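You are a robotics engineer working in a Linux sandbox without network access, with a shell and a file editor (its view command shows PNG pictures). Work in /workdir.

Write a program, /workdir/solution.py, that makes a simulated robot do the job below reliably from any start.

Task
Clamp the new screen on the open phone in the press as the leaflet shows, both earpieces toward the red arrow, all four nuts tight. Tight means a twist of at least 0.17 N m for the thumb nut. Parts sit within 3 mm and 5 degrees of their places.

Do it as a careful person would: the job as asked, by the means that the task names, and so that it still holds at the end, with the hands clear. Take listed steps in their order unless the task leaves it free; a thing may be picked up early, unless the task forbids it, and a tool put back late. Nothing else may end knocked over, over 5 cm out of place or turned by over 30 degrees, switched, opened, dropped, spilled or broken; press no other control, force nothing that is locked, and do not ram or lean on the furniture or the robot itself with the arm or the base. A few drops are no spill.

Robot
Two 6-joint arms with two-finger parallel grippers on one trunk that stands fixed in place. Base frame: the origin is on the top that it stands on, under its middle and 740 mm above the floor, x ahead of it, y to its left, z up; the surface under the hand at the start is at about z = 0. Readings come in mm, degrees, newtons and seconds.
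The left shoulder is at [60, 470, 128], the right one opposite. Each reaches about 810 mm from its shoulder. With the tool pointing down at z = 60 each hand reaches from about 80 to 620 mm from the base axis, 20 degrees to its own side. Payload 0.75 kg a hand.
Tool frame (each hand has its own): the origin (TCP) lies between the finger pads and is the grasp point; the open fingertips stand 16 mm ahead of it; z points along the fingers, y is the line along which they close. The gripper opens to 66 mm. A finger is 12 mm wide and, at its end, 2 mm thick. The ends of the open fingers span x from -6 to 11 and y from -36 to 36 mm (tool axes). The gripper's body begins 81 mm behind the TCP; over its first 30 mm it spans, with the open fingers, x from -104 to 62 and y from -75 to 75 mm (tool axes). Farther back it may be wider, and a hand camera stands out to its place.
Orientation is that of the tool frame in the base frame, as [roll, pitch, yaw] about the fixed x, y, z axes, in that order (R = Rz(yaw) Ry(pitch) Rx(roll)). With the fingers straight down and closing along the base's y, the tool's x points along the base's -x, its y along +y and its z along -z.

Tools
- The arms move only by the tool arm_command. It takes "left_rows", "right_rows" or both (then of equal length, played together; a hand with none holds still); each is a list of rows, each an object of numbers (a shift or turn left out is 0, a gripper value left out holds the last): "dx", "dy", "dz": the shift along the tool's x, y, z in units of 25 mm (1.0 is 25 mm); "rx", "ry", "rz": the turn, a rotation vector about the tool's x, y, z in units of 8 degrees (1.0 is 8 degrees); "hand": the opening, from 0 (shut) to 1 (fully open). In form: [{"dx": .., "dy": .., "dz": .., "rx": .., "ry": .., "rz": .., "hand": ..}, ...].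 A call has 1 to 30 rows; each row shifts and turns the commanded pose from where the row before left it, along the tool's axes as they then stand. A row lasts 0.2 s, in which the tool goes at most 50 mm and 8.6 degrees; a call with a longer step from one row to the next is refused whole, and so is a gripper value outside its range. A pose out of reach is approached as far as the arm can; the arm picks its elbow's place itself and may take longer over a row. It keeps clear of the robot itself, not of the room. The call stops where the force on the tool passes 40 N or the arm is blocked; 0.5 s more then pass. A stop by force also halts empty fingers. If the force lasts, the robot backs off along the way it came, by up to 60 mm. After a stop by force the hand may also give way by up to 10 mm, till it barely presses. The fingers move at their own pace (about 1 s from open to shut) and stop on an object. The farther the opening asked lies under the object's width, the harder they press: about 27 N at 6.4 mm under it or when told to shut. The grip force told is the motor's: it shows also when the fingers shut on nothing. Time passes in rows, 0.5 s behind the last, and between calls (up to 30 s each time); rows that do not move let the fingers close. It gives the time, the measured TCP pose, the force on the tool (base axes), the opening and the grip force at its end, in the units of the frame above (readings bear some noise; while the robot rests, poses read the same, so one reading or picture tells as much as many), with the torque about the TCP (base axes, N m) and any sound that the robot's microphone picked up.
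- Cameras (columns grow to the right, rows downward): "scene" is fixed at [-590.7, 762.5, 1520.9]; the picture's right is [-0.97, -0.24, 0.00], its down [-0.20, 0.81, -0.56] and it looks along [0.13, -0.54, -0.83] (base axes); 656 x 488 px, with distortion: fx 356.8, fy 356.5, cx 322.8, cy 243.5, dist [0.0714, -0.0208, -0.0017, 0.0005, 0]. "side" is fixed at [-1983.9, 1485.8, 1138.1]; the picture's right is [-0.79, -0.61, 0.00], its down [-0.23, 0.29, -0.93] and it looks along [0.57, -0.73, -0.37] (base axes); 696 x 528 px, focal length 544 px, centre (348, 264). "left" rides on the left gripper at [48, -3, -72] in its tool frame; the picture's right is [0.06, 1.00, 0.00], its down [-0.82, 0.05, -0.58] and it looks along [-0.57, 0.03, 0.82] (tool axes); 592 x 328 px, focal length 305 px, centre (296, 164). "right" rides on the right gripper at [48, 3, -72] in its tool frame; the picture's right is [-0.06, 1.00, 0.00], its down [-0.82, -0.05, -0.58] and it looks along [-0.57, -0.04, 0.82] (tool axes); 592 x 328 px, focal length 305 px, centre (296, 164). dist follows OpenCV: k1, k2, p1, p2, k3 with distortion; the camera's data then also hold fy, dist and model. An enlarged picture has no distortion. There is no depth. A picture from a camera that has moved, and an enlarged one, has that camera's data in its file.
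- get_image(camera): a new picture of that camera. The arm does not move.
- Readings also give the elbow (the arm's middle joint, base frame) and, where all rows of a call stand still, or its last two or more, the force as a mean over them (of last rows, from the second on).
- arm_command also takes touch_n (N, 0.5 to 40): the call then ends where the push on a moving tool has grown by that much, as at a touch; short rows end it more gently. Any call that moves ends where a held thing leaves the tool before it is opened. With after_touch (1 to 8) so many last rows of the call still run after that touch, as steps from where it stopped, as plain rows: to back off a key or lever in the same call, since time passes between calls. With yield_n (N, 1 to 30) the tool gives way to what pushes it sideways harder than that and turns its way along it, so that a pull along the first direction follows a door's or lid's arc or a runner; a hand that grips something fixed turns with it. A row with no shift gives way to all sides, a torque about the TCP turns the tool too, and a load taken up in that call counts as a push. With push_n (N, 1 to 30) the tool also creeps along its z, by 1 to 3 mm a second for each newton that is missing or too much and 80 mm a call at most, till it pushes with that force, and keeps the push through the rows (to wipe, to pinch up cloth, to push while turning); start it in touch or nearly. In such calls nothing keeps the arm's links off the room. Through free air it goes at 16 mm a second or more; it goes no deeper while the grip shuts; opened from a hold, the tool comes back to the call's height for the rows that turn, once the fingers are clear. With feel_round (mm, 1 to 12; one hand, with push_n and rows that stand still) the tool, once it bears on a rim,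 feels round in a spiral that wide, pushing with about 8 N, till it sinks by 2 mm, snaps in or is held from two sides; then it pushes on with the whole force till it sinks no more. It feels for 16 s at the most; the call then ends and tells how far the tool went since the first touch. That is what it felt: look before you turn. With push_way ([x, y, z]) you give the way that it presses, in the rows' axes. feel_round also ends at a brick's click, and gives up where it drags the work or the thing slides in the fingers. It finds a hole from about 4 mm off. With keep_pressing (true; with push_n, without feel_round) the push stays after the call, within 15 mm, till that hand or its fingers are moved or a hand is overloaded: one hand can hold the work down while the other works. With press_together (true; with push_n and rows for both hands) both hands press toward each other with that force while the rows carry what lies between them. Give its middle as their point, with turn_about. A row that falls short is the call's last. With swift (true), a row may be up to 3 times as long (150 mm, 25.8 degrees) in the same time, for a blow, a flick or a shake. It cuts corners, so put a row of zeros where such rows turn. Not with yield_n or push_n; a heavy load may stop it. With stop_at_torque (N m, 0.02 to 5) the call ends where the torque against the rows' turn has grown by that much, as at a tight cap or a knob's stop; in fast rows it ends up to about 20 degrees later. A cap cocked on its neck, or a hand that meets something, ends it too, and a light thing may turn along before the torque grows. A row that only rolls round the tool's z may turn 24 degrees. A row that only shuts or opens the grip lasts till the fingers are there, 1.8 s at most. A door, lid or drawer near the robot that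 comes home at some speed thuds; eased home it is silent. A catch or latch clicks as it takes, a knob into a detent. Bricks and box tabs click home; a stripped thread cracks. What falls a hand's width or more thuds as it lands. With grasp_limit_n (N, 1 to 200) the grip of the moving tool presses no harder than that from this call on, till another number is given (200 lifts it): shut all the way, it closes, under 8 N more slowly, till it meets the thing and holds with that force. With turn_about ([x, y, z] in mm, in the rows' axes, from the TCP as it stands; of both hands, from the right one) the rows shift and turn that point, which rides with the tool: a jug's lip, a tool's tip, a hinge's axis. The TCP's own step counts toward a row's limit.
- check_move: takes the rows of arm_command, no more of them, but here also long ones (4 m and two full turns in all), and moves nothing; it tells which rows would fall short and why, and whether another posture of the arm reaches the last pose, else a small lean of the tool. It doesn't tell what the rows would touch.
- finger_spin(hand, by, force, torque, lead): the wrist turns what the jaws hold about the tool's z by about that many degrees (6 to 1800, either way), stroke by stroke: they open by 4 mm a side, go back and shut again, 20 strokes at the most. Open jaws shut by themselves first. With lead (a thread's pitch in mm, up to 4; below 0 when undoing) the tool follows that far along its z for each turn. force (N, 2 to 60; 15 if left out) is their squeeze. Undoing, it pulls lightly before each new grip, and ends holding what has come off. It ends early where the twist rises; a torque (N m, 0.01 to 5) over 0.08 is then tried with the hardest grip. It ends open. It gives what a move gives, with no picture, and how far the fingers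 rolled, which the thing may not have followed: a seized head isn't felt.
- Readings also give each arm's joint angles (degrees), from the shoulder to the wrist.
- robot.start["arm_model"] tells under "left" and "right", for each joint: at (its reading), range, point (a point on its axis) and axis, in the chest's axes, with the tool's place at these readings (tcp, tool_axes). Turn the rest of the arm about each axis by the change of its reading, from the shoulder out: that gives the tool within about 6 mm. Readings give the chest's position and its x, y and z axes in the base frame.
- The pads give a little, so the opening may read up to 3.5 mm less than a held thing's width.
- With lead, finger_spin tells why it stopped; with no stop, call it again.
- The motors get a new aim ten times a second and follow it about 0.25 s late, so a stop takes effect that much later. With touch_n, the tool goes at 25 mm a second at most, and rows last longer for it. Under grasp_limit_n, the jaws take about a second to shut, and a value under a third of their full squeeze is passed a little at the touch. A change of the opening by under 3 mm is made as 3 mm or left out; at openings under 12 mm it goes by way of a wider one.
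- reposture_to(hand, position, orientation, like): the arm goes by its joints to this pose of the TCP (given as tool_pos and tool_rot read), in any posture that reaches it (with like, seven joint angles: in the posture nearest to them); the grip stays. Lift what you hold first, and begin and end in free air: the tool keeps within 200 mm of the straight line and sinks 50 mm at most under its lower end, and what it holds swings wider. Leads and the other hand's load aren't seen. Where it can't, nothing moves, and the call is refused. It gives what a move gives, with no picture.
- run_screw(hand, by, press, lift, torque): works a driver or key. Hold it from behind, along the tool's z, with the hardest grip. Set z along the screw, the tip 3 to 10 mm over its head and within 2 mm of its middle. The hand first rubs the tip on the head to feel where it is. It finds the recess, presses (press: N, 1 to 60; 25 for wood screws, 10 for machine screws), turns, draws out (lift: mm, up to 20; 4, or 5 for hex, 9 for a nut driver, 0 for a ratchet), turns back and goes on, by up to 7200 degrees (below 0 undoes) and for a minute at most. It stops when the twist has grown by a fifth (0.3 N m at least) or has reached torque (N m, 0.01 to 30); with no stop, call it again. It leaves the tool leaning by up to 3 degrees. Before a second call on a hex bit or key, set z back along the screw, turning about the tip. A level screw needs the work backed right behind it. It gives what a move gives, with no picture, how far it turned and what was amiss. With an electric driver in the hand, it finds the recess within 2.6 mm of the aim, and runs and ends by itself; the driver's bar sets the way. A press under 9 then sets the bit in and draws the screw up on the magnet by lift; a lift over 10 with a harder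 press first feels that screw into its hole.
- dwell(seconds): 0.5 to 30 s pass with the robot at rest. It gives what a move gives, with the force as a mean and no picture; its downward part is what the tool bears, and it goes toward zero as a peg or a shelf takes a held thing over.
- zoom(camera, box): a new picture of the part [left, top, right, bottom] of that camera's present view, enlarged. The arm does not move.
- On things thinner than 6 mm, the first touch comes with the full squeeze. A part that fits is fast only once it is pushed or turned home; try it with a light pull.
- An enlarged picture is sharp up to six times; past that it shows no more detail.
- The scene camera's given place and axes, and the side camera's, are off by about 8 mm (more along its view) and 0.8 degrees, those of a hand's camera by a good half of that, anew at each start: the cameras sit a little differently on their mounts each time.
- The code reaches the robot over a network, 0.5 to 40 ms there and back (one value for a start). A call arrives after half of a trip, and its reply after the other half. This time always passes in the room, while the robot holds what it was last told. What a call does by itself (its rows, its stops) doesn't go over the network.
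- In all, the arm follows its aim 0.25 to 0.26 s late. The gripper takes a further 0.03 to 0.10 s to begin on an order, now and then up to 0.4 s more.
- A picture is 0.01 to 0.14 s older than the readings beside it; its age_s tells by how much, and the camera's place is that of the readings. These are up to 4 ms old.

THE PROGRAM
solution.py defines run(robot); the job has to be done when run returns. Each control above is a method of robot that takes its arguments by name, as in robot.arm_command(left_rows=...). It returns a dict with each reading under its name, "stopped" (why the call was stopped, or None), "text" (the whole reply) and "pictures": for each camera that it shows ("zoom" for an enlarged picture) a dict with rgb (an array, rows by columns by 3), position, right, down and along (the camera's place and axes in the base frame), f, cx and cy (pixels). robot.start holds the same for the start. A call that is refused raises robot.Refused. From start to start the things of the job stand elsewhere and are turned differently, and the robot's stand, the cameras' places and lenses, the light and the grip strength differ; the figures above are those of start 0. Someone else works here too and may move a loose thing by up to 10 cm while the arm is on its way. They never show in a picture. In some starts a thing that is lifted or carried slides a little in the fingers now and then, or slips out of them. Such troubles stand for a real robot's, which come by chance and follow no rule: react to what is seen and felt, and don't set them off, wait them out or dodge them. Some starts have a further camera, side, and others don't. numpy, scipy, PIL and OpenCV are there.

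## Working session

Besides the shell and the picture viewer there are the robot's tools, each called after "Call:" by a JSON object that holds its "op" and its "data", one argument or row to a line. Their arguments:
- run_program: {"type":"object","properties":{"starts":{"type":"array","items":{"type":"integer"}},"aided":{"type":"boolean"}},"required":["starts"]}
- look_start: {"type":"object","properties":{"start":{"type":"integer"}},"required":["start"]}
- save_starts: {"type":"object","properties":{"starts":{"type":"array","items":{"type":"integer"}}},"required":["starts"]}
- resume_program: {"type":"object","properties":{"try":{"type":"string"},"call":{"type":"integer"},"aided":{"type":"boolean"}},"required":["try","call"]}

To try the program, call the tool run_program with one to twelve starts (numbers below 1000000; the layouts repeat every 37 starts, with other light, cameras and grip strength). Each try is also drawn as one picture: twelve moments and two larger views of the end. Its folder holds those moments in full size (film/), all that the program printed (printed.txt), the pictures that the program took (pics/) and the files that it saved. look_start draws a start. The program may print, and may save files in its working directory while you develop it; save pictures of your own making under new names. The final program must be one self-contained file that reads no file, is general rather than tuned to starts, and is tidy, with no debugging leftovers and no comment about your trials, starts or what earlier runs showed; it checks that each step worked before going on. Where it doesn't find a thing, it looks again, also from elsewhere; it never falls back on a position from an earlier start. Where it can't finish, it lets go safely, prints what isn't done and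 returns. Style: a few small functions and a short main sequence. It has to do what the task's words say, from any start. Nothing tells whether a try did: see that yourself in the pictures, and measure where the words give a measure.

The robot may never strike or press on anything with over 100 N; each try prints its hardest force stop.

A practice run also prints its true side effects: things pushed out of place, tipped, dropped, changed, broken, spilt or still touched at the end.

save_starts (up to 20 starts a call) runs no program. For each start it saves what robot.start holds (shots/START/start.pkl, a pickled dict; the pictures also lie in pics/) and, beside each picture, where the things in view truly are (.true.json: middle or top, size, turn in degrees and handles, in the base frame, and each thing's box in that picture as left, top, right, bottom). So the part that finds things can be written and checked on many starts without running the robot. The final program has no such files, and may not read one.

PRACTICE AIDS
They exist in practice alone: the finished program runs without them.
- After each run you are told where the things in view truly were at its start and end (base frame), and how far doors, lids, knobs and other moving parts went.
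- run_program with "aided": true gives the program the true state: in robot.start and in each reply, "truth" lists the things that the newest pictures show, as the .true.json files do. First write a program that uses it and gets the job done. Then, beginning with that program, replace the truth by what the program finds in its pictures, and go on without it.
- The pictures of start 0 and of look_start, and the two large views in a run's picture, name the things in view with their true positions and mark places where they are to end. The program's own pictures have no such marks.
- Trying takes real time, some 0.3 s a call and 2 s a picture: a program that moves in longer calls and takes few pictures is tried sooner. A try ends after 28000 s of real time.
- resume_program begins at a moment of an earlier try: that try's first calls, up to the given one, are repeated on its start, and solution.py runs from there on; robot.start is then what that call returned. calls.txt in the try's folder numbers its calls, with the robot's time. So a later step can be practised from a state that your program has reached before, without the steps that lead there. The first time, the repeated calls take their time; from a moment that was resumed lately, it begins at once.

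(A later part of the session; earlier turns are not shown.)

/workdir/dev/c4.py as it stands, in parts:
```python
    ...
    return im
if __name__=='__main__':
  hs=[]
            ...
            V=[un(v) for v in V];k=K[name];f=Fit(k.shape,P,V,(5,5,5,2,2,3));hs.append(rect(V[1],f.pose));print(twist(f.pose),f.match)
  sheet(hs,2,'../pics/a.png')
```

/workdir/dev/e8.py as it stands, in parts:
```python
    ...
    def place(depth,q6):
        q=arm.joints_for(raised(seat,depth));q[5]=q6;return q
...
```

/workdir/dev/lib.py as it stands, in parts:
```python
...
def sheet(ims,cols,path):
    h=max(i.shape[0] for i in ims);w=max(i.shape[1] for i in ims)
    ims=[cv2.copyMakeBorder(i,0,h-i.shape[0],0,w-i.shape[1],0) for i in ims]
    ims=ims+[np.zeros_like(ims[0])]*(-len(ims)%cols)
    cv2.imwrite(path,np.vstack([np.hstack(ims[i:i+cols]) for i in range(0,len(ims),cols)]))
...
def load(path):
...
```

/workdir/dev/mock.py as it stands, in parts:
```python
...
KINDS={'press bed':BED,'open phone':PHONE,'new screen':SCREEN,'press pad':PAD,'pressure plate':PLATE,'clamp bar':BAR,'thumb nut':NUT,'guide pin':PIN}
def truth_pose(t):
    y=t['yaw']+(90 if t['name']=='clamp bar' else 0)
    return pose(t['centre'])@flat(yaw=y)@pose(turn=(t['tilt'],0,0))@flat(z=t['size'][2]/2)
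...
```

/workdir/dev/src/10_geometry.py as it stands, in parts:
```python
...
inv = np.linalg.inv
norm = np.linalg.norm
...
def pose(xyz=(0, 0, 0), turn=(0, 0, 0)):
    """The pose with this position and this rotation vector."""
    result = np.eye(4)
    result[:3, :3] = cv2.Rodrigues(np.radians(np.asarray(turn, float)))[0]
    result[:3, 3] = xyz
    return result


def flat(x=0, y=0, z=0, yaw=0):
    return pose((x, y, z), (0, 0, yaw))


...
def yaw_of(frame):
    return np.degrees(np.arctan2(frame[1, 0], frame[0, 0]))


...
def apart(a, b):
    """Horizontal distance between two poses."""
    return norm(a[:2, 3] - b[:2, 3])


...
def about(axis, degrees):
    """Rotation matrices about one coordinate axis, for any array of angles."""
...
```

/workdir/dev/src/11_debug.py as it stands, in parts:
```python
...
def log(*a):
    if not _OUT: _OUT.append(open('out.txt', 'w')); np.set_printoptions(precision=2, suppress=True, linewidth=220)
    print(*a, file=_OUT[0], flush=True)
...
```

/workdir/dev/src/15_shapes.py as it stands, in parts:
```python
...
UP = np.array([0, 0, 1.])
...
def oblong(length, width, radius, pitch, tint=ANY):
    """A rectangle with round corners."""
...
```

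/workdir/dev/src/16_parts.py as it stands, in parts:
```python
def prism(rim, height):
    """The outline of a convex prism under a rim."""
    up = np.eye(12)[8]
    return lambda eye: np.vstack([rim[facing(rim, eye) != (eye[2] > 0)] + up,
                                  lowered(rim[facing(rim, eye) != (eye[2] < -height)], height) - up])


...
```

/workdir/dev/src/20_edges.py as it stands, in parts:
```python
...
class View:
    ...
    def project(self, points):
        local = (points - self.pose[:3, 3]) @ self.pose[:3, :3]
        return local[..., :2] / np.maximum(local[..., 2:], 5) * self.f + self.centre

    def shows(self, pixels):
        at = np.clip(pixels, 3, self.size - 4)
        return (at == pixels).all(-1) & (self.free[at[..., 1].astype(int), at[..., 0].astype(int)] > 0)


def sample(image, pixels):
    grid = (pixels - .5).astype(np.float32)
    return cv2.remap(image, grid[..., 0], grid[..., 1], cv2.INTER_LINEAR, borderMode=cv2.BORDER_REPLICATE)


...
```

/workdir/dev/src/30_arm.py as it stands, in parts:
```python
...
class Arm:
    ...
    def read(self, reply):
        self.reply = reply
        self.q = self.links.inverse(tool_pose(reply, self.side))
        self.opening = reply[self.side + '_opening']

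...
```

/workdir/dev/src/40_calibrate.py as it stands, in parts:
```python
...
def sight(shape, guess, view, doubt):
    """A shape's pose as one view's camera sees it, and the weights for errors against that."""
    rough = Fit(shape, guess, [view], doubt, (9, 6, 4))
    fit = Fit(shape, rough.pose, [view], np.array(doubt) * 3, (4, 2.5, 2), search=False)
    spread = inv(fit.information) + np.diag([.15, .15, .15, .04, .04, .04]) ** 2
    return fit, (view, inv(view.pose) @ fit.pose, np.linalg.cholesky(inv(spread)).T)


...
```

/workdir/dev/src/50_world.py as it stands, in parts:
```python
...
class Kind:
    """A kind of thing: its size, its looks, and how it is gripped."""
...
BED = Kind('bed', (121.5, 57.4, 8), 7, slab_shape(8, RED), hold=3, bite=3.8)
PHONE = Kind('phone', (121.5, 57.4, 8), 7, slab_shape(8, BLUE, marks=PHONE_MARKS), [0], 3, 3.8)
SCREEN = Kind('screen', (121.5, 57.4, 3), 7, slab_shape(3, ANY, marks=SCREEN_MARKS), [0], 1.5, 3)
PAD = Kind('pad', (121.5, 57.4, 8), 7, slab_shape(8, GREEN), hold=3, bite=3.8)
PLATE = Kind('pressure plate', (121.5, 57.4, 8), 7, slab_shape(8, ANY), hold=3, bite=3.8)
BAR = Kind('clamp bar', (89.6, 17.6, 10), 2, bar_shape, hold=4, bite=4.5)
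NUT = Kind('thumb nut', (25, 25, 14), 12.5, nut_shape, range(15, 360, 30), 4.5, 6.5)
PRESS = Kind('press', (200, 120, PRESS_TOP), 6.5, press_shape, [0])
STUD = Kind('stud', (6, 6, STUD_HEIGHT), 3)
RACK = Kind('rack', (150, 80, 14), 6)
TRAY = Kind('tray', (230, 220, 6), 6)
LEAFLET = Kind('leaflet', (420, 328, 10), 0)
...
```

Call:
{"op": "run_program", "data": {
  "starts": [0,1,2,3,5,7,9,10,11,13,15,17],
  "aided": true
}}

```text
start 0: the program ran to its end; ended at 115 s after 98 calls; force stops 0; side effects: none; picture: runs/018_start0/film.png
truly, at the start (base frame, mm): press bed middle [273.0, 272.0, 18.0], turned 0.0 degrees; open phone middle [180.0, 164.0, 18.0], turned -90.0 degrees; new screen middle [258.0, 164.0, 15.0], turned -90.0 degrees; press pad middle [336.0, 164.0, 18.0], turned -90.0 degrees; pressure plate middle [246.0, -491.0, 4.0], turned 142.0 degrees; guide pin middle [348.0, -224.0, 26.0], turned 90.0 degrees; guide pin middle [348.0, -262.0, 26.0], turned 90.0 degrees; guide pin middle [348.0, -300.0, 26.0], turned 90.0 degrees; guide pin middle [348.0, -338.0, 26.0], turned 90.0 degrees; clamp bar middle [95.0, -113.0, 5.0], turned -93.0 degrees; clamp bar middle [195.0, -362.0, 5.0], turned -63.0 degrees; thumb nut middle [339.0, -104.0, 7.0], turned 98.0 degrees; thumb nut middle [297.0, -463.0, 12.0], turned -33.0 degrees; thumb nut middle [413.0, -319.0, 7.0], turned -62.0 degrees; thumb nut middle [393.0, -412.0, 7.0], turned 10.0 degrees; leaflet middle [487.0, -56.0, 133.0], turned -90.0 degrees
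truly, at the end (base frame, mm): press bed middle [273.0, 272.0, 18.0], turned 0.0 degrees; open phone middle [180.0, 164.0, 18.0], turned -90.0 degrees; new screen middle [258.0, 164.0, 15.0], turned -90.0 degrees; press pad middle [336.0, 164.0, 18.0], turned -90.0 degrees; pressure plate middle [246.0, -491.0, 4.0], turned 142.0 degrees; guide pin middle [348.0, -224.0, 26.0], turned 90.0 degrees; guide pin middle [348.0, -262.0, 26.0], turned 90.0 degrees; guide pin middle [348.0, -300.0, 26.0], turned 90.0 degrees; guide pin middle [348.0, -338.0, 26.0], turned 90.0 degrees; clamp bar middle [95.0, -113.0, 5.0], turned -93.0 degrees; clamp bar middle [195.0, -362.0, 5.0], turned -63.0 degrees; thumb nut middle [339.0, -104.0, 7.0], turned 98.0 degrees; thumb nut middle [413.0, -319.0, 7.0], turned -62.0 degrees; thumb nut middle [393.0, -412.0, 7.0], turned 10.0 degrees

start 1: the program ran to its end; ended at 118 s after 98 calls; force stops 0; side effects: none; picture: runs/018_start1/film.png
truly, at the start (base frame, mm): press bed middle [404.0, 383.0, 18.0], turned -2.0 degrees; open phone middle [330.0, 264.0, 18.0], turned -90.0 degrees; new screen middle [408.0, 264.0, 15.0], turned -90.0 degrees; press pad middle [486.0, 264.0, 18.0], turned -90.0 degrees; pressure plate middle [355.0, -127.0, 4.0], turned -142.0 degrees; guide pin middle [498.0, -124.0, 26.0], turned 90.0 degrees; guide pin middle [498.0, -162.0, 26.0], turned 90.0 degrees; guide pin middle [498.0, -200.0, 26.0], turned 90.0 degrees; guide pin middle [498.0, -238.0, 26.0], turned 90.0 degrees; clamp bar middle [215.0, -108.0, 5.0], turned 102.0 degrees; clamp bar middle [248.0, -327.0, 5.0], turned 149.0 degrees; thumb nut middle [247.0, -99.0, 17.0], turned -142.0 degrees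; thumb nut middle [433.0, -304.0, 7.0], turned 91.0 degrees; thumb nut middle [493.0, 65.0, 7.0], turned 109.0 degrees; thumb nut middle [451.0, -68.0, 7.0], turned 179.0 degrees; leaflet middle [628.0, 53.0, 133.0], turned -90.0 degrees
truly, at the end (base frame, mm): press bed middle [404.0, 383.0, 18.0], turned -2.0 degrees; open phone middle [330.0, 264.0, 18.0], turned -90.0 degrees; new screen middle [408.0, 264.0, 15.0], turned -90.0 degrees; press pad middle [486.0, 264.0, 18.0], turned -90.0 degrees; pressure plate middle [355.0, -127.0, 4.0], turned -142.0 degrees; guide pin middle [498.0, -124.0, 26.0], turned 90.0 degrees; guide pin middle [498.0, -162.0, 26.0], turned 90.0 degrees; guide pin middle [498.0, -200.0, 26.0], turned 90.0 degrees; guide pin middle [498.0, -238.0, 26.0], turned 90.0 degrees; clamp bar middle [215.0, -108.0, 5.0], turned 102.0 degrees; clamp bar middle [248.0, -327.0, 5.0], turned 149.0 degrees; thumb nut middle [247.0, -99.0, 17.0], turned -142.0 degrees; thumb nut middle [433.0, -304.0, 7.0], turned 91.0 degrees; thumb nut middle [493.0, 65.0, 7.0], turned 109.0 degrees; thumb nut middle [451.0, -68.0, 7.0], turned 179.0 degrees

start 2: the program ran to its end; ended at 116 s after 98 calls; force stops 0; side effects: none; picture: runs/018_start2/film.png
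truly, at the start (base frame, mm): press bed middle [439.0, 272.0, 17.0], turned -2.0 degrees; open phone middle [330.0, 163.0, 18.0], turned -91.0 degrees; new screen middle [408.0, 164.0, 15.0], turned -90.0 degrees; press pad middle [486.0, 164.0, 18.0], turned -90.0 degrees; pressure plate middle [210.0, -110.0, 4.0], turned -174.0 degrees; guide pin middle [498.0, -224.0, 26.0], turned 90.0 degrees; guide pin middle [498.0, -262.0, 26.0], turned 90.0 degrees; guide pin middle [498.0, -300.0, 26.0], turned 90.0 degrees; guide pin middle [498.0, -338.0, 26.0], turned 90.0 degrees; clamp bar middle [297.0, -334.0, 5.0], turned 157.0 degrees; clamp bar middle [366.0, -190.0, 5.0], turned 119.0 degrees; thumb nut middle [206.0, -236.0, 7.0], turned -147.0 degrees; thumb nut middle [410.0, -445.0, 7.0], turned 12.0 degrees; thumb nut middle [360.0, -324.0, 7.0], turned -94.0 degrees; leaflet middle [637.0, -56.0, 133.0], turned -90.0 degrees
truly, at the end (base frame, mm): press bed middle [439.0, 272.0, 17.0], turned -2.0 degrees; open phone middle [330.0, 163.0, 18.0], turned -91.0 degrees; new screen middle [408.0, 164.0, 15.0], turned -90.0 degrees; press pad middle [486.0, 164.0, 18.0], turned -90.0 degrees; pressure plate middle [210.0, -110.0, 4.0], turned -174.0 degrees; guide pin middle [498.0, -338.0, 26.0], turned 90.0 degrees; clamp bar middle [297.0, -334.0, 5.0], turned 157.0 degrees; clamp bar middle [366.0, -190.0, 5.0], turned 119.0 degrees; thumb nut middle [206.0, -236.0, 7.0], turned -147.0 degrees; thumb nut middle [167.0, -124.0, 15.0], turned -163.0 degrees; thumb nut middle [410.0, -445.0, 7.0], turned 12.0 degrees; thumb nut middle [360.0, -324.0, 7.0], turned -94.0 degrees

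start 3: the program ran to its end; ended at 115 s after 98 calls; force stops 0; side effects: none; picture: runs/018_start3/film.png
truly, at the start (base frame, mm): press bed middle [408.0, 374.0, 18.0], turned 0.0 degrees; open phone middle [330.0, 264.0, 18.0], turned -90.0 degrees; new screen middle [408.0, 264.0, 15.0], turned -90.0 degrees; press pad middle [486.0, 264.0, 18.0], turned -90.0 degrees; pressure plate middle [185.0, 43.0, 4.0], turned -106.0 degrees; guide pin middle [498.0, -124.0, 26.0], turned 90.0 degrees; guide pin middle [498.0, -162.0, 26.0], turned 90.0 degrees; guide pin middle [498.0, -200.0, 26.0], turned 90.0 degrees; guide pin middle [498.0, -238.0, 26.0], turned 90.0 degrees; clamp bar middle [242.0, -295.0, 5.0], turned -175.0 degrees; clamp bar middle [445.0, -34.0, 5.0], turned 5.0 degrees; thumb nut middle [323.0, -220.0, 7.0], turned 130.0 degrees; thumb nut middle [428.0, -286.0, 7.0], turned 32.0 degrees; thumb nut middle [480.0, -332.0, 7.0], turned -125.0 degrees; thumb nut middle [194.0, 54.0, 15.0], turned 166.0 degrees; leaflet middle [633.0, 66.0, 133.0], turned -90.0 degrees
truly, at the end (base frame, mm): press bed middle [408.0, 374.0, 18.0], turned 0.0 degrees; open phone middle [330.0, 264.0, 18.0], turned -90.0 degrees; new screen middle [408.0, 264.0, 15.0], turned -90.0 degrees; press pad middle [486.0, 264.0, 18.0], turned -90.0 degrees; pressure plate middle [185.0, 43.0, 4.0], turned -106.0 degrees; guide pin middle [498.0, -124.0, 26.0], turned 90.0 degrees; guide pin middle [498.0, -162.0, 26.0], turned 90.0 degrees; guide pin middle [498.0, -200.0, 26.0], turned 90.0 degrees; guide pin middle [498.0, -238.0, 26.0], turned 90.0 degrees; clamp bar middle [242.0, -295.0, 5.0], turned -175.0 degrees; clamp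 bar middle [445.0, -34.0, 5.0], turned 5.0 degrees; thumb nut middle [323.0, -220.0, 7.0], turned 130.0 degrees; thumb nut middle [428.0, -286.0, 7.0], turned 32.0 degrees; thumb nut middle [480.0, -332.0, 7.0], turned -125.0 degrees; thumb nut middle [194.0, 54.0, 15.0], turned 166.0 degrees

start 5: the program ran to its end; ended at 117 s after 98 calls; force stops 0; side effects: none; picture: runs/018_start5/film.png
truly, at the start (base frame, mm): press bed middle [258.0, 274.0, 18.0], turned 0.0 degrees; open phone middle [182.0, 168.0, 18.0], turned -90.0 degrees; new screen middle [258.0, 164.0, 15.0], turned -90.0 degrees; press pad middle [336.0, 164.0, 18.0], turned -90.0 degrees; pressure plate middle [115.0, -218.0, 4.0], turned -59.0 degrees; guide pin middle [348.0, -224.0, 26.0], turned 90.0 degrees; guide pin middle [348.0, -262.0, 26.0], turned 90.0 degrees; guide pin middle [348.0, -300.0, 26.0], turned 90.0 degrees; guide pin middle [348.0, -338.0, 26.0], turned 90.0 degrees; clamp bar middle [398.0, -401.0, 5.0], turned 6.0 degrees; clamp bar middle [245.0, -469.0, 5.0], turned 44.0 degrees; thumb nut middle [322.0, -77.0, 7.0], turned -72.0 degrees; leaflet middle [487.0, -56.0, 133.0], turned -90.0 degrees
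truly, at the end (base frame, mm): press bed middle [258.0, 274.0, 18.0], turned 0.0 degrees; open phone middle [182.0, 168.0, 18.0], turned -90.0 degrees; new screen middle [258.0, 164.0, 15.0], turned -90.0 degrees; press pad middle [336.0, 164.0, 18.0], turned -90.0 degrees; pressure plate middle [115.0, -218.0, 4.0], turned -59.0 degrees; guide pin middle [348.0, -224.0, 26.0], turned 90.0 degrees; guide pin middle [348.0, -262.0, 26.0], turned 90.0 degrees; guide pin middle [348.0, -300.0, 26.0], turned 90.0 degrees; guide pin middle [348.0, -338.0, 26.0], turned 90.0 degrees; clamp bar middle [398.0, -401.0, 5.0], turned 6.0 degrees; clamp bar middle [245.0, -469.0, 5.0], turned 44.0 degrees; thumb nut middle [188.0, -290.0, 7.0], turned 174.0 degrees; thumb nut middle [289.0, 13.0, 10.0], turned -27.0 degrees; thumb nut middle [119.0, -120.0, 7.0], turned 171.0 degrees

start 7: the program ran to its end; ended at 115 s after 98 calls; force stops 0; side effects: none; picture: runs/018_start7/film.png
truly, at the start (base frame, mm): press bed middle [380.0, 379.0, 17.0], turned 4.0 degrees; open phone middle [330.0, 264.0, 18.0], turned -90.0 degrees; new screen middle [413.0, 260.0, 15.0], turned -90.0 degrees; press pad middle [486.0, 264.0, 18.0], turned -90.0 degrees; pressure plate middle [162.0, -16.0, 4.0], turned 34.0 degrees; guide pin middle [498.0, -124.0, 26.0], turned 90.0 degrees; guide pin middle [498.0, -162.0, 26.0], turned 90.0 degrees; guide pin middle [498.0, -200.0, 26.0], turned 90.0 degrees; guide pin middle [498.0, -238.0, 26.0], turned 90.0 degrees; clamp bar middle [232.0, -312.0, 5.0], turned 65.0 degrees; clamp bar middle [440.0, -340.0, 5.0], turned 70.0 degrees; thumb nut middle [454.0, 31.0, 7.0], turned 106.0 degrees; thumb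 nut middle [287.0, -222.0, 7.0], turned 63.0 degrees; thumb nut middle [361.0, -263.0, 7.0], turned 75.0 degrees; thumb nut middle [455.0, -168.0, 21.0], turned -60.0 degrees; leaflet middle [618.0, -30.0, 133.0], turned -89.0 degrees
truly, at the end (base frame, mm): press bed middle [380.0, 379.0, 17.0], turned 4.0 degrees; open phone middle [330.0, 264.0, 18.0], turned -90.0 degrees; new screen middle [413.0, 260.0, 15.0], turned -90.0 degrees; press pad middle [486.0, 264.0, 18.0], turned -90.0 degrees; pressure plate middle [162.0, -16.0, 4.0], turned 34.0 degrees; clamp bar middle [232.0, -312.0, 5.0], turned 65.0 degrees; clamp bar middle [440.0, -340.0, 5.0], turned 70.0 degrees; thumb nut middle [454.0, 31.0, 7.0], turned 106.0 degrees; thumb nut middle [361.0, -263.0, 7.0], turned 75.0 degrees; thumb nut middle [455.0, -168.0, 21.0], turned -60.0 degrees

start 9: the program ran to its end; ended at 122 s after 99 calls; force stops 0; side effects: none; picture: runs/018_start9/film.png
truly, at the start (base frame, mm): press bed middle [258.0, 324.0, 18.0], turned 0.0 degrees; open phone middle [180.0, 214.0, 18.0], turned -90.0 degrees; new screen middle [258.0, 214.0, 15.0], turned -90.0 degrees; press pad middle [336.0, 214.0, 18.0], turned -90.0 degrees; pressure plate middle [62.0, -115.0, 4.0], turned -86.0 degrees; guide pin middle [348.0, -174.0, 26.0], turned 90.0 degrees; guide pin middle [348.0, -212.0, 26.0], turned 90.0 degrees; guide pin middle [348.0, -250.0, 26.0], turned 90.0 degrees; guide pin middle [348.0, -288.0, 26.0], turned 90.0 degrees; clamp bar middle [218.0, -160.0, 5.0], turned -112.0 degrees; clamp bar middle [209.0, -458.0, 5.0], turned -128.0 degrees; thumb nut middle [206.0, -146.0, 17.0], turned -11.0 degrees; thumb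 nut middle [105.0, -298.0, 7.0], turned -117.0 degrees; thumb nut middle [328.0, -364.0, 7.0], turned 169.0 degrees; leaflet middle [482.0, -30.0, 133.0], turned -90.0 degrees
truly, at the end (base frame, mm): press bed middle [258.0, 324.0, 18.0], turned 0.0 degrees; open phone middle [180.0, 214.0, 18.0], turned -90.0 degrees; new screen middle [258.0, 214.0, 15.0], turned -90.0 degrees; press pad middle [336.0, 214.0, 18.0], turned -90.0 degrees; pressure plate middle [62.0, -115.0, 4.0], turned -86.0 degrees; guide pin middle [348.0, -250.0, 26.0], turned 90.0 degrees; guide pin middle [348.0, -288.0, 26.0], turned 90.0 degrees; clamp bar middle [218.0, -160.0, 5.0], turned -112.0 degrees; clamp bar middle [209.0, -458.0, 5.0], turned -128.0 degrees; thumb nut middle [206.0, -146.0, 17.0], turned -11.0 degrees; thumb nut middle [105.0, -298.0, 7.0], turned -117.0 degrees; thumb nut middle [328.0, -364.0, 7.0], turned 169.0 degrees

start 10: the program ran to its end; ended at 118 s after 98 calls; force stops 0; side effects: none; picture: runs/018_start10/film.png
truly, at the start (base frame, mm): press bed middle [312.0, 283.0, 18.0], turned 0.0 degrees; open phone middle [230.0, 164.0, 18.0], turned -90.0 degrees; new screen middle [308.0, 167.0, 15.0], turned -92.0 degrees; press pad middle [386.0, 164.0, 18.0], turned -90.0 degrees; pressure plate middle [198.0, -352.0, 4.0], turned -3.0 degrees; guide pin middle [398.0, -224.0, 26.0], turned 90.0 degrees; guide pin middle [398.0, -262.0, 26.0], turned 90.0 degrees; guide pin middle [398.0, -300.0, 26.0], turned 90.0 degrees; guide pin middle [398.0, -338.0, 26.0], turned 90.0 degrees; clamp bar middle [141.0, -76.0, 5.0], turned 50.0 degrees; clamp bar middle [474.0, -455.0, 5.0], turned -150.0 degrees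; thumb nut middle [173.0, -255.0, 7.0], turned 138.0 degrees; thumb nut middle [296.0, -182.0, 7.0], turned -162.0 degrees; thumb nut middle [226.0, -337.0, 15.0], turned 167.0 degrees; thumb nut middle [307.0, -420.0, 7.0], turned 50.0 degrees; leaflet middle [537.0, -56.0, 133.0], turned -90.0 degrees
truly, at the end (base frame, mm): press bed middle [312.0, 283.0, 18.0], turned 0.0 degrees; open phone middle [230.0, 164.0, 18.0], turned -90.0 degrees; new screen middle [308.0, 167.0, 15.0], turned -92.0 degrees; press pad middle [386.0, 164.0, 18.0], turned -90.0 degrees; pressure plate middle [198.0, -352.0, 4.0], turned -3.0 degrees; guide pin middle [398.0, -224.0, 26.0], turned 90.0 degrees; guide pin middle [398.0, -262.0, 26.0], turned 90.0 degrees; guide pin middle [398.0, -300.0, 26.0], turned 90.0 degrees; guide pin middle [398.0, -338.0, 26.0], turned 90.0 degrees; clamp bar middle [141.0, -76.0, 5.0], turned 50.0 degrees; clamp bar middle [474.0, -455.0, 5.0], turned -150.0 degrees; thumb nut middle [173.0, -255.0, 7.0], turned 138.0 degrees; thumb nut middle [296.0, -182.0, 7.0], turned -162.0 degrees; thumb nut middle [226.0, -337.0, 15.0], turned 167.0 degrees; thumb nut middle [307.0, -420.0, 7.0], turned 50.0 degrees

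start 11: the program ran to its end; ended at 120 s after 98 calls; force stops 0; side effects: none; picture: runs/018_start11/film.png
truly, at the start (base frame, mm): press bed middle [258.0, 274.0, 18.0], turned 0.0 degrees; open phone middle [180.0, 164.0, 18.0], turned -90.0 degrees; new screen middle [260.0, 162.0, 15.0], turned -91.0 degrees; press pad middle [336.0, 164.0, 18.0], turned -90.0 degrees; pressure plate middle [187.0, -199.0, 4.0], turned -171.0 degrees; guide pin middle [348.0, -224.0, 26.0], turned 90.0 degrees; guide pin middle [348.0, -262.0, 26.0], turned 90.0 degrees; guide pin middle [348.0, -300.0, 26.0], turned 90.0 degrees; guide pin middle [348.0, -338.0, 26.0], turned 90.0 degrees; clamp bar middle [240.0, -324.0, 5.0], turned -26.0 degrees; clamp bar middle [186.0, -425.0, 5.0], turned 0.0 degrees; thumb nut middle [386.0, -296.0, 7.0], turned -143.0 degrees; thumb nut middle [309.0, -443.0, 7.0], turned -123.0 degrees; thumb nut middle [48.0, -171.0, 7.0], turned 63.0 degrees; leaflet middle [487.0, -56.0, 133.0], turned -90.0 degrees
truly, at the end (base frame, mm): press bed middle [258.0, 274.0, 18.0], turned 0.0 degrees; open phone middle [180.0, 164.0, 18.0], turned -90.0 degrees; new screen middle [260.0, 162.0, 15.0], turned -91.0 degrees; press pad middle [336.0, 164.0, 18.0], turned -90.0 degrees; pressure plate middle [187.0, -199.0, 4.0], turned -171.0 degrees; guide pin middle [348.0, -224.0, 26.0], turned 90.0 degrees; guide pin middle [348.0, -262.0, 26.0], turned 90.0 degrees; guide pin middle [348.0, -300.0, 26.0], turned 90.0 degrees; guide pin middle [348.0, -338.0, 26.0], turned 90.0 degrees; clamp bar middle [240.0, -324.0, 5.0], turned -26.0 degrees; clamp bar middle [186.0, -425.0, 5.0], turned 0.0 degrees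; thumb nut middle [187.0, -348.0, 7.0], turned -62.0 degrees; thumb nut middle [386.0, -296.0, 7.0], turned -143.0 degrees; thumb nut middle [309.0, -443.0, 7.0], turned -123.0 degrees; thumb nut middle [48.0, -171.0, 7.0], turned 63.0 degrees

start 13: the program ran to its end; ended at 114 s after 98 calls; force stops 0; side effects: none; picture: runs/018_start13/film.png
truly, at the start (base frame, mm): press bed middle [433.0, 279.0, 18.0], turned 5.0 degrees; open phone middle [328.0, 166.0, 18.0], turned -89.0 degrees; new screen middle [408.0, 164.0, 15.0], turned -90.0 degrees; press pad middle [486.0, 164.0, 18.0], turned -90.0 degrees; pressure plate middle [151.0, -77.0, 4.0], turned -156.0 degrees; guide pin middle [498.0, -224.0, 26.0], turned 90.0 degrees; guide pin middle [498.0, -262.0, 26.0], turned 90.0 degrees; guide pin middle [498.0, -300.0, 26.0], turned 90.0 degrees; clamp bar middle [293.0, -266.0, 5.0], turned 106.0 degrees; clamp bar middle [375.0, -352.0, 5.0], turned -114.0 degrees; thumb nut middle [349.0, -185.0, 7.0], turned -104.0 degrees; thumb nut middle [424.0, -173.0, 7.0], turned 85.0 degrees; thumb nut middle [291.0, -395.0, 7.0], turned 81.0 degrees; leaflet middle [630.0, -76.0, 133.0], turned -89.0 degrees
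truly, at the end (base frame, mm): press bed middle [433.0, 279.0, 18.0], turned 5.0 degrees; open phone middle [328.0, 166.0, 18.0], turned -89.0 degrees; new screen middle [408.0, 164.0, 15.0], turned -90.0 degrees; press pad middle [486.0, 164.0, 18.0], turned -90.0 degrees; pressure plate middle [151.0, -77.0, 4.0], turned -156.0 degrees; guide pin middle [498.0, -338.0, 26.0], turned 90.0 degrees; clamp bar middle [293.0, -266.0, 5.0], turned 106.0 degrees; clamp bar middle [375.0, -352.0, 5.0], turned -114.0 degrees; thumb nut middle [349.0, -185.0, 7.0], turned -104.0 degrees; thumb nut middle [176.0, -41.0, 15.0], turned -99.0 degrees; thumb nut middle [424.0, -173.0, 7.0], turned 85.0 degrees; thumb nut middle [291.0, -395.0, 7.0], turned 81.0 degrees

start 15: the program ran to its end; ended at 114 s after 98 calls; force stops 0; side effects: none; picture: runs/018_start15/film.png
truly, at the start (base frame, mm): press bed middle [207.0, 283.0, 18.0], turned -1.0 degrees; open phone middle [130.0, 164.0, 18.0], turned -90.0 degrees; new screen middle [208.0, 164.0, 15.0], turned -90.0 degrees; press pad middle [286.0, 164.0, 18.0], turned -90.0 degrees; pressure plate middle [45.0, -291.0, 4.0], turned -25.0 degrees; clamp bar middle [287.0, -85.0, 5.0], turned 0.0 degrees; clamp bar middle [38.0, -169.0, 5.0], turned -104.0 degrees; thumb nut middle [144.0, -186.0, 7.0], turned 150.0 degrees; thumb nut middle [255.0, 24.0, 7.0], turned -84.0 degrees; thumb nut middle [308.0, -433.0, 7.0], turned -85.0 degrees; leaflet middle [437.0, -56.0, 133.0], turned -90.0 degrees
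truly, at the end (base frame, mm): press bed middle [207.0, 283.0, 18.0], turned -1.0 degrees; open phone middle [130.0, 164.0, 18.0], turned -90.0 degrees; new screen middle [208.0, 164.0, 15.0], turned -90.0 degrees; press pad middle [286.0, 164.0, 18.0], turned -90.0 degrees; pressure plate middle [45.0, -291.0, 4.0], turned -25.0 degrees; clamp bar middle [287.0, -85.0, 5.0], turned 0.0 degrees; clamp bar middle [38.0, -169.0, 5.0], turned -104.0 degrees; thumb nut middle [144.0, -186.0, 7.0], turned 150.0 degrees; thumb nut middle [255.0, 24.0, 7.0], turned -84.0 degrees; thumb nut middle [308.0, -433.0, 7.0], turned -85.0 degrees

start 17: the program ran to its end; ended at 119 s after 98 calls; force stops 0; side effects: none; picture: runs/018_start17/film.png
truly, at the start (base frame, mm): press bed middle [255.0, 370.0, 18.0], turned 0.0 degrees; open phone middle [180.0, 264.0, 18.0], turned -90.0 degrees; new screen middle [258.0, 264.0, 15.0], turned -90.0 degrees; press pad middle [336.0, 264.0, 18.0], turned -90.0 degrees; pressure plate middle [60.0, -207.0, 4.0], turned 99.0 degrees; guide pin middle [348.0, -124.0, 26.0], turned 90.0 degrees; guide pin middle [348.0, -162.0, 26.0], turned 90.0 degrees; guide pin middle [348.0, -200.0, 26.0], turned 90.0 degrees; guide pin middle [348.0, -238.0, 26.0], turned 90.0 degrees; clamp bar middle [133.0, -324.0, 5.0], turned -112.0 degrees; clamp bar middle [112.0, 92.0, 5.0], turned 87.0 degrees; thumb nut middle [312.0, -287.0, 7.0], turned -77.0 degrees; thumb nut middle [209.0, -205.0, 7.0], turned 146.0 degrees; thumb nut middle [103.0, -102.0, 7.0], turned 51.0 degrees; thumb nut middle [307.0, -344.0, 7.0], turned 66.0 degrees; leaflet middle [487.0, 44.0, 133.0], turned -90.0 degrees
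truly, at the end (base frame, mm): press bed middle [255.0, 370.0, 18.0], turned 0.0 degrees; open phone middle [180.0, 264.0, 18.0], turned -90.0 degrees; new screen middle [258.0, 264.0, 15.0], turned -90.0 degrees; press pad middle [336.0, 264.0, 18.0], turned -90.0 degrees; pressure plate middle [60.0, -207.0, 4.0], turned 99.0 degrees; guide pin middle [348.0, -162.0, 26.0], turned 90.0 degrees; guide pin middle [348.0, -200.0, 26.0], turned 90.0 degrees; clamp bar middle [133.0, -324.0, 5.0], turned -112.0 degrees; clamp bar middle [112.0, 92.0, 5.0], turned 87.0 degrees; thumb nut middle [312.0, -287.0, 7.0], turned -77.0 degrees; thumb nut middle [209.0, -205.0, 7.0], turned 146.0 degrees; thumb nut middle [103.0, -102.0, 7.0], turned 51.0 degrees; thumb nut middle [307.0, -344.0, 7.0], turned 66.0 degrees
```

```bash
cd /workdir/dev; grep -h "^\[\|ERR\|False" ../runs/018_start*/out.txt | tr '\n' ' '; grep -h -o "cost.*" ../runs/018_start*/out.txt | awk 'NR%2==0{printf "%.0f ",$2}'; cat > d1.py <<'E'
from lib import *
def mosaic(views,z=8,s=2.):
    x,y=np.meshgrid(np.arange(660,-40,-s),np.arange(470,-600,-s),indexing='ij');P=np.stack([x,y,0*x+z],-1);best=np.zeros(x.shape);out=np.zeros(x.shape+(3,),np.float32)
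    for v in views:
        uv=v.project(P);d=P-v.pose[:3,3];r=norm(d,axis=-1);w=v.shows(uv)*((d@v.pose[:3,2])>10)*(-d[...,2]/r)/r;m=w>best;best[m]=w[m];out[m]=sample(v.rgb,uv)[m]
    return ((out[...,::-1]/255)**.7*255).astype(np.uint8)
if __name__=='__main__':
    ims=[]
    for st in (0,1,2,3,5,7,9,10,11,13,15,17):
        D,A,un=load(f'../runs/018_start{st}/log.pkl');im=mosaic([un(p) for p in D['sv']],s=2.2).copy();cv2.putText(im,str(st),(5,20),0,.7,(0,0,255),2);ims.append(im)
    sheet(ims,4,'../pics/a.png')
E
python d1.py
```

```text
[9, 9] [9, 9] [9, 9] [9, 9] [8, 9] [9, 9] [9, 9] [9, 9] [9, 9] [9, 9] [9, 9] [9, 9] [7, 9] [9, 9] [9, 9] [9, 9] [9, 9] [9, 9] [9, 8] [9, 9] [9, 9] [9, 9] [8, 9] [9, 9] 37 34 33 27 85 72 45 38 62 70 43 30 
```

View /workdir/pics/a.png

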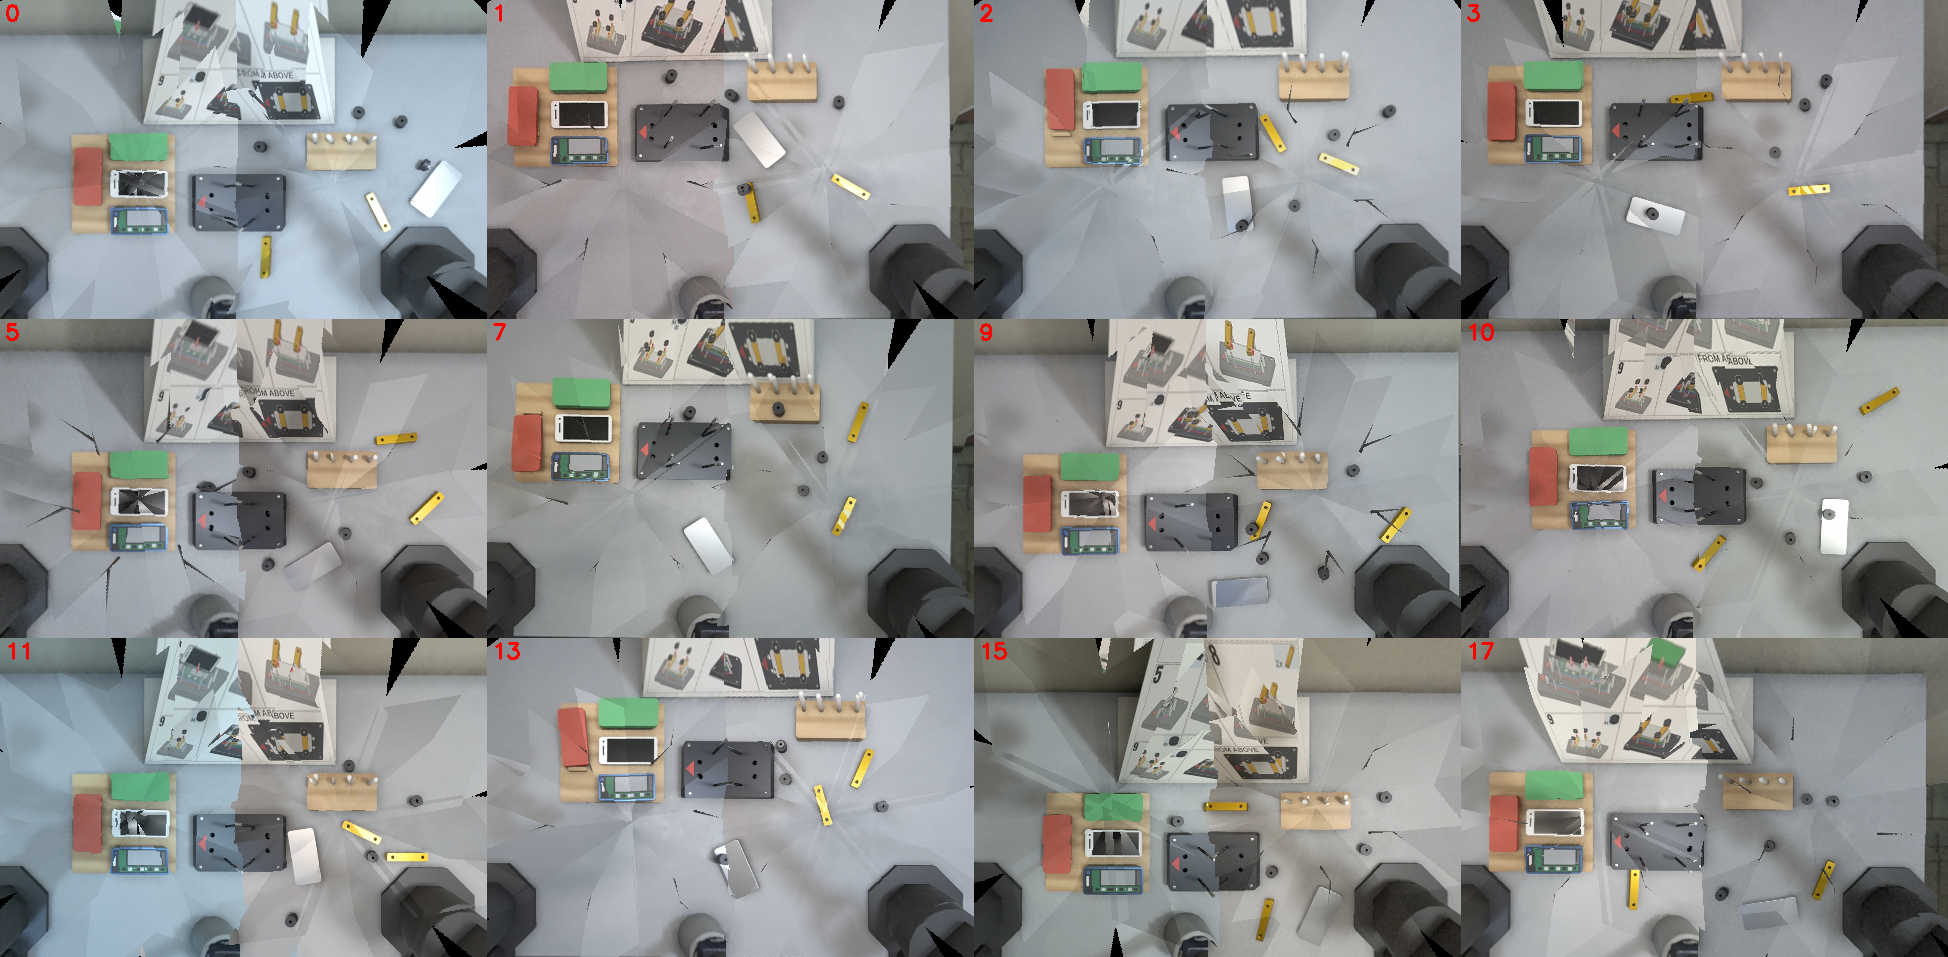

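```bash
cd /workdir/dev; cat > src/55_search.py <<'E'


# ---------------------------------------------------------------- searching pictures for things

CELL, DIRECTIONS = 2.5, 24
GROUND = np.stack(np.meshgrid(np.arange(-40, 700, CELL), np.arange(-660, 560, CELL), [0.], indexing='ij'), -1)[:, :, 0]


def sharpness(view, points):
    """How well a view shows these points of a level plane."""
    rays = points - view.pose[:3, 3]
    return (view.shows(view.project(points)) & (rays @ view.pose[:3, 2] > 20)) * -rays[..., 2] / (rays ** 2).sum(-1)


class Chart:
    """The colour steps in one level plane, each cell as the two sharpest views show it."""

    def __init__(self, views, height):
        self.views, self.height, self.responses = views, height, {}
        points, weights, slopes = GROUND + height * UP, [], []
        for view in views:
            blur = max(CELL * view.f / (view.pose[2, 3] - height) / 3, .5)
            image = 2 * np.sqrt(sample(cv2.GaussianBlur(view.rgb, (0, 0), blur), view.project(points)) + 20)
            weights.append(cv2.erode(sharpness(view, points).astype(np.float32), np.ones((3, 3))))
            slopes.append(np.stack(np.gradient(image, axis=(0, 1)), -2))
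        order = np.argsort(weights, 0)[:-3:-1]
        self.slopes = np.take_along_axis(np.array(slopes), order[..., None, None], 0)
        weights = np.take_along_axis(np.array(weights), order, 0) ** 2
        self.weights = weights / (weights.sum(0) + 1e-12)

    def response(self, direction, tint):
        """Where edges with this outward direction and colour step lie, from 0 to 1."""
        if (direction, *tint) not in self.responses:
            across, along = (np.float32(axis[:2]) @ self.slopes for axis in about(2, direction * 360 / DIRECTIONS).T[:2])
            step = across @ np.float32(tint) if tint.any() else norm(across, axis=-1) / 1.7
            step = np.clip(step - norm(along, axis=-1) / 1.7, 0, None)
            self.responses[(direction, *tint)] = np.pad(cv2.dilate((self.weights * step / (step + .35)).sum(0), np.ones((2, 2))), 100)
        return self.responses[(direction, *tint)]

    def spots(self, shape, sweep, count):
        """The likeliest places of a shape, turned by up to sweep degrees: pairs of score and pose."""
        rows = shape(1e4 * UP + 1)
        rows = rows[::1 + len(rows) // 80]
        best, yaws = np.zeros((2,) + GROUND.shape[:2], np.float32)
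        for yaw in np.arange(0, sweep, np.degrees(1.5 * CELL / norm(rows[:, :2], axis=1).max())):
            cells = (rows[:, :3] @ about(2, yaw).T / CELL + 100).round().astype(int)
            directions = ((np.degrees(np.arctan2(rows[:, 7], rows[:, 6])) + yaw) * DIRECTIONS / 360).round() % DIRECTIONS
            score = sum(self.response(direction, tint)[i:i + len(GROUND), j:j + GROUND.shape[1]]
                        for (i, j, _), direction, tint in zip(cells, directions, rows[:, 9:])) / len(rows)
            yaws[score > best], best = yaw, np.maximum(best, score)
        peaks = np.argwhere(best == cv2.dilate(best, np.ones((9, 9))))
        peaks = peaks[np.argsort(-best[tuple(peaks.T)])[:count]]
        return [(best[i, j], flat(*GROUND[i, j, :2] - CELL / 2, self.height, yaws[i, j])) for i, j in peaks]
E
python - <<'E'
def sub(f,a,b,n=1):
    s=open(f).read(); assert a in s,(f,a); open(f,'w').write(s.replace(a,b,n))
sub('/workdir/dev/src/50_world.py',"RACK = Kind('rack', (150, 80, 14), 6)\nTRAY = Kind('tray', (230, 220, 6), 6)","RACK = Kind('rack', (150, 80, 14), 4, prism(oblong(150, 80, 4, 4, WOOD), 14))\nTRAY = Kind('tray', (230, 220, 6), 4, prism(oblong(230, 220, 4, 6, WOOD), 6))")
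sub('/workdir/dev/src/15_shapes.py',"UP = np","WOOD = np.array([-.7, 0, .7])\nUP = np")
E
cat > d2.py <<'E'
from lib import *
from mock import KINDS,truth_pose
def data(st):
    D,A,un=load(f'../runs/018_start{st}/log.pkl');return D,A,[un(p) for p in D['sv']],[un(p) for p in D['cv']]
if __name__=='__main__':
  for st in map(int,sys.argv[1:]):
    D,A,V,C=data(st);t0=time.time();ch={};P=D['press'];T=[(KINDS[t['name']],truth_pose(t)) for t in D['truth'] if t['name'] in KINDS]+[(PRESS,P),(RACK,P@flat(-225,-110)),(TRAY,P@flat(255,-40))];out=[]
    for k,h,sw,n in((PRESS,18,360,1),(TRAY,10,180,1),(RACK,10,180,1),(BED,18,180,1),(PAD,18,180,1),(PHONE,18,360,1),(SCREEN,18,360,1),(PLATE,10,180,5),(BAR,10,180,2),(NUT,10,1,6)):
        if h not in ch:ch[h]=Chart(V,h)
        S=ch[h].spots(k.shape,sw,n+1)
        out.append(k.name[-5:]+' '+' '.join('%.0f%s'%(s*100,'*' if any(kk is k and apart(p,q)<14 for kk,q in T) else '') for s,p in S))
    print(st,' | '.join(out),'%.1fs'%(time.time()-t0))
E
python d2.py 0 1 2 3 5 7 9 10 11 13 15 17
```

```text
0 press 69* 39 | tray 63* 46 | rack 78* 66 | bed 86* 63 | pad 86* 38 | phone 82* 59 | creen 92* 73 | plate 91 87* 86 83 74 74 | p bar 89* 79* 59 | b nut 86* 81* 78* 75* 65 64 61 9.1s
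1 press 76* 41 | tray 58* 37 | rack 67* 54 | bed 84* 60 | pad 80* 34 | phone 85* 62 | creen 94* 77 | plate 93 87 85* 80 78 75 | p bar 84* 77* 57 | b nut 84* 76* 69* 67 65* 64 64 9.0s
2 press 72* 43 | tray 65* 40 | rack 65* 61 | bed 76* 57 | pad 80* 60 | phone 84* 59 | creen 92* 77 | plate 92 87 84 84* 76 75 | p bar 93* 84* 58 | b nut 87* 87* 78* 76* 57 55 54 9.1s
3 press 71* 39 | tray 66* 41 | rack 66* 64 | bed 83* 61 | pad 80* 34 | phone 84* 59 | creen 93* 75 | plate 93 88* 87 81 80 76 | p bar 92* 88* 57 | b nut 85* 83* 82* 77* 69 69 64 9.1s
5 press 67* 39 | tray 64* 42 | rack 79* 62 | bed 86* 63 | pad 85* 35 | phone 79* 62 | creen 91* 72 | plate 92 85 75 74* 74 71 | p bar 92* 91* 59 | b nut 84* 73* 72* 69* 64 60 58 9.5s
7 press 78* 45 | tray 64* 44 | rack 62* 57 | bed 83* 63 | pad 80* 36 | phone 81* 60 | creen 94* 75 | plate 94 87* 86 85 81 81 | p bar 91* 91* 57 | b nut 83* 81* 79* 70* 69 62 60 9.3s
9 press 72* 39 | tray 66* 43 | rack 79* 63 | bed 85* 65 | pad 85* 35 | phone 78* 63 | creen 92* 69 | plate 91 85 83 78 74 72 | p bar 91* 81* 58 | b nut 85* 81* 78* 73* 57 56 52 9.1s
10 press 71* 40 | tray 63* 43 | rack 71* 55 | bed 86* 64 | pad 85* 33 | phone 80* 61 | creen 92* 75 | plate 92 90* 86 80 76 69 | p bar 90* 90* 56 | b nut 83* 83* 78* 78* 68 65 62 9.6s
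11 press 72* 41 | tray 67* 43 | rack 79* 60 | bed 86* 61 | pad 86* 38 | phone 82* 66 | creen 92* 76 | plate 92 88* 87 72 70 70 | p bar 92* 89* 57 | b nut 84* 82* 79* 78* 63 59 59 9.5s
13 press 71* 41 | tray 64* 41 | rack 68* 64 | bed 85* 52 | pad 80* 50 | phone 86* 58 | creen 93* 80 | plate 93 88 84 80 79* 75 | p bar 93* 93* 58 | b nut 82* 80* 80* 68* 63 59 59 9.7s
15 press 68* 40 | tray 64* 42 | rack 80* 52 | bed 86* 62 | pad 86* 35 | phone 79* 62 | creen 92* 76 | plate 92 85 81 74 71* 70 | p bar 91* 85* 57 | b nut 84* 76* 76* 73* 63 58 58 9.6s
17 press 76* 38 | tray 68* 44 | rack 76* 61 | bed 84* 63 | pad 86* 34 | phone 82* 59 | creen 93* 73 | plate 91 86 81 72 70* 65 | p bar 90* 90* 57 | b nut 82* 81* 78* 70* 61 60 59 9.4s
```

```bash
cd /workdir/dev; python - <<'E'
def sub(f,a,b,n=1):
    s=open(f).read(); assert a in s,(f,a); open(f,'w').write(s.replace(a,b,n))
f='/workdir/dev/src/55_search.py'
sub(f,"slopes.append(np.stack(np.gradient(image, axis=(0, 1)), -2))","slopes.append(np.moveaxis(np.gradient(image, axis=(0, 1)), -1, 1))")
sub(f,"self.slopes = np.take_along_axis(np.array(slopes), order[..., None, None], 0)","self.slopes = np.take_along_axis(np.stack(slopes, 2), order[None, None], 2)")
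sub(f,"""            across, along = (np.float32(axis[:2]) @ self.slopes for axis in about(2, direction * 360 / DIRECTIONS).T[:2])
            step = across @ np.float32(tint) if tint.any() else norm(across, axis=-1) / 1.7
            step = np.clip(step - norm(along, axis=-1) / 1.7, 0, None)
""","""            across, along = np.tensordot(np.float32(about(2, direction * 360 / DIRECTIONS).T[:2, :2]), self.slopes, 1)
            step = np.tensordot(np.float32(tint), across, 1) if tint.any() else abs(across).mean(0)
            step = np.clip(step - abs(along).mean(0), 0, None)
""")
sub(f,"np.degrees(1.5 * CELL /","np.degrees(2 * CELL /")
E
cat > d3.py <<'E'
from d2 import *
for st in map(int,sys.argv[1:]):
    D,A,V,C=data(st);P=D['press'];t0=time.time();out=[]
    for a in A.values():a.offsets,a.mount,a.base=np.zeros(6),a.stated_mount,np.eye(4)
    for v in V:
        v.place();S=Chart([v],18).spots(press_shape,360,2);r=''
        for s,p in S:
            for q in(p,p@flat(yaw=180)):
                f,_=sight(press_shape,q,v,(12,12,8,3,3,3))
                if f.match>.7 and f.count>60: r+='%.0f:%.2f/%d/%.0fmm/%.0f '%(s*100,f.match,f.count,apart(q,P),yaw_of(inv(P)@f.pose))
        out.append(r)
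    print(st,'|'.join(out),'%.0fs'%(time.time()-t0))
E
python d3.py 0 1 2 3 5 7 & python d3.py 9 10 11 13 15 17; wait
```

```text
0 30:0.95/92/39mm/-2 30:0.77/93/39mm/178 |42:0.72/84/38mm/-4 |45:0.95/168/36mm/-1 45:0.81/144/36mm/179 |||||38:0.96/99/10mm/-1 38:0.95/75/10mm/179 |64:0.97/196/5mm/-1 64:0.84/171/5mm/179 |33:1.00/98/9mm/-1 33:0.97/74/9mm/179 || 19s
1 ||67:0.95/179/14mm/1 67:0.83/156/14mm/-179 49:0.82/155/39mm/-179 49:0.95/179/39mm/1 ||||||64:0.96/142/28mm/4 64:0.80/118/28mm/-175 |57:0.99/143/20mm/5 57:0.96/118/20mm/-175 || 20s
2 ||70:0.93/172/33mm/1 70:0.80/148/33mm/-179 48:0.79/147/11mm/-179 48:0.93/172/11mm/1 |||||34:0.99/102/19mm/-1 34:0.87/79/19mm/179 |57:0.94/155/27mm/-1 57:0.79/131/27mm/179 37:0.94/155/53mm/-1 ||| 17s
3 ||67:0.90/170/10mm/1 67:0.78/147/10mm/-179 48:0.90/170/35mm/1 |||||42:0.71/77/8mm/176 42:0.92/77/8mm/-4 |72:0.90/148/4mm/-4 72:0.75/123/4mm/176 31:0.90/148/35mm/-4 |55:0.94/106/10mm/-4 55:0.93/83/10mm/176 |41:0.97/121/10mm/-4 41:0.96/97/10mm/176 | 18s
5 32:0.94/73/10mm/-0 32:0.72/73/10mm/180 |41:0.92/115/14mm/-1 41:0.77/113/14mm/179 |52:0.89/150/14mm/-1 52:0.75/127/14mm/179 ||||||63:0.93/192/12mm/-0 63:0.81/168/12mm/180 ||| 17s
7 ||64:0.93/175/32mm/3 64:0.80/151/32mm/-177 48:0.93/175/15mm/3 48:0.80/151/15mm/-177 |||||41:0.99/78/24mm/2 41:0.76/78/24mm/-178 |74:0.92/154/23mm/1 74:0.78/131/23mm/-179 |56:0.97/113/16mm/1 56:0.97/89/16mm/-179 |44:0.91/118/13mm/1 44:0.90/95/13mm/-179 | 18s
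9 |29:0.99/95/13mm/-0 29:0.79/95/13mm/180 29:0.99/95/10mm/-0 29:0.79/95/10mm/180 |||||37:0.98/95/9mm/-1 37:0.96/70/9mm/178 |48:0.95/120/11mm/-1 48:0.94/96/11mm/179 |43:0.87/160/20mm/-1 43:0.74/136/20mm/179 32:0.75/137/11mm/179 32:0.88/161/11mm/-1 ||| 19s
10 27:1.00/63/19mm/2 27:0.83/63/19mm/-178 |45:0.76/108/23mm/-179 45:0.92/108/23mm/1 |56:0.92/164/25mm/1 56:0.78/139/25mm/-179 |||||32:0.99/95/10mm/-0 32:1.00/79/10mm/180 |76:0.95/223/10mm/0 76:0.85/199/10mm/-180 48:0.85/199/15mm/-180 48:0.95/223/15mm/0 |38:0.99/112/8mm/-0 38:0.94/88/8mm/180 || 19s
11 26:0.73/71/8mm/-178 26:0.97/71/8mm/2 |40:0.92/117/18mm/1 40:0.77/114/18mm/-179 |41:0.96/130/22mm/1 41:0.81/108/22mm/-179 |||||35:0.83/91/15mm/-1 35:0.79/68/15mm/178 |39:0.94/171/20mm/-0 39:0.82/149/20mm/180 39:0.82/150/32mm/180 39:0.94/171/32mm/-0 ||| 19s
13 |37:0.79/97/6mm/-180 37:0.99/97/6mm/0 |74:0.90/171/10mm/0 74:0.78/148/10mm/-180 48:0.90/171/40mm/0 ||||||42:0.73/91/52mm/-176 42:0.91/103/52mm/4 |39:0.98/103/38mm/4 39:1.00/81/38mm/-175 || 20s
15 |47:0.87/153/27mm/-1 47:0.74/131/27mm/179 37:0.74/131/15mm/179 37:0.88/154/15mm/-1 ||||||37:0.96/120/33mm/3 37:0.95/96/33mm/-177 |||| 20s
17 ||||||44:0.97/128/13mm/2 44:0.96/104/13mm/-178 |43:0.96/139/13mm/2 43:0.95/115/13mm/-178 |39:0.86/165/9mm/2 |36:0.80/109/23mm/-178 36:0.96/109/23mm/2 || 16s
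```

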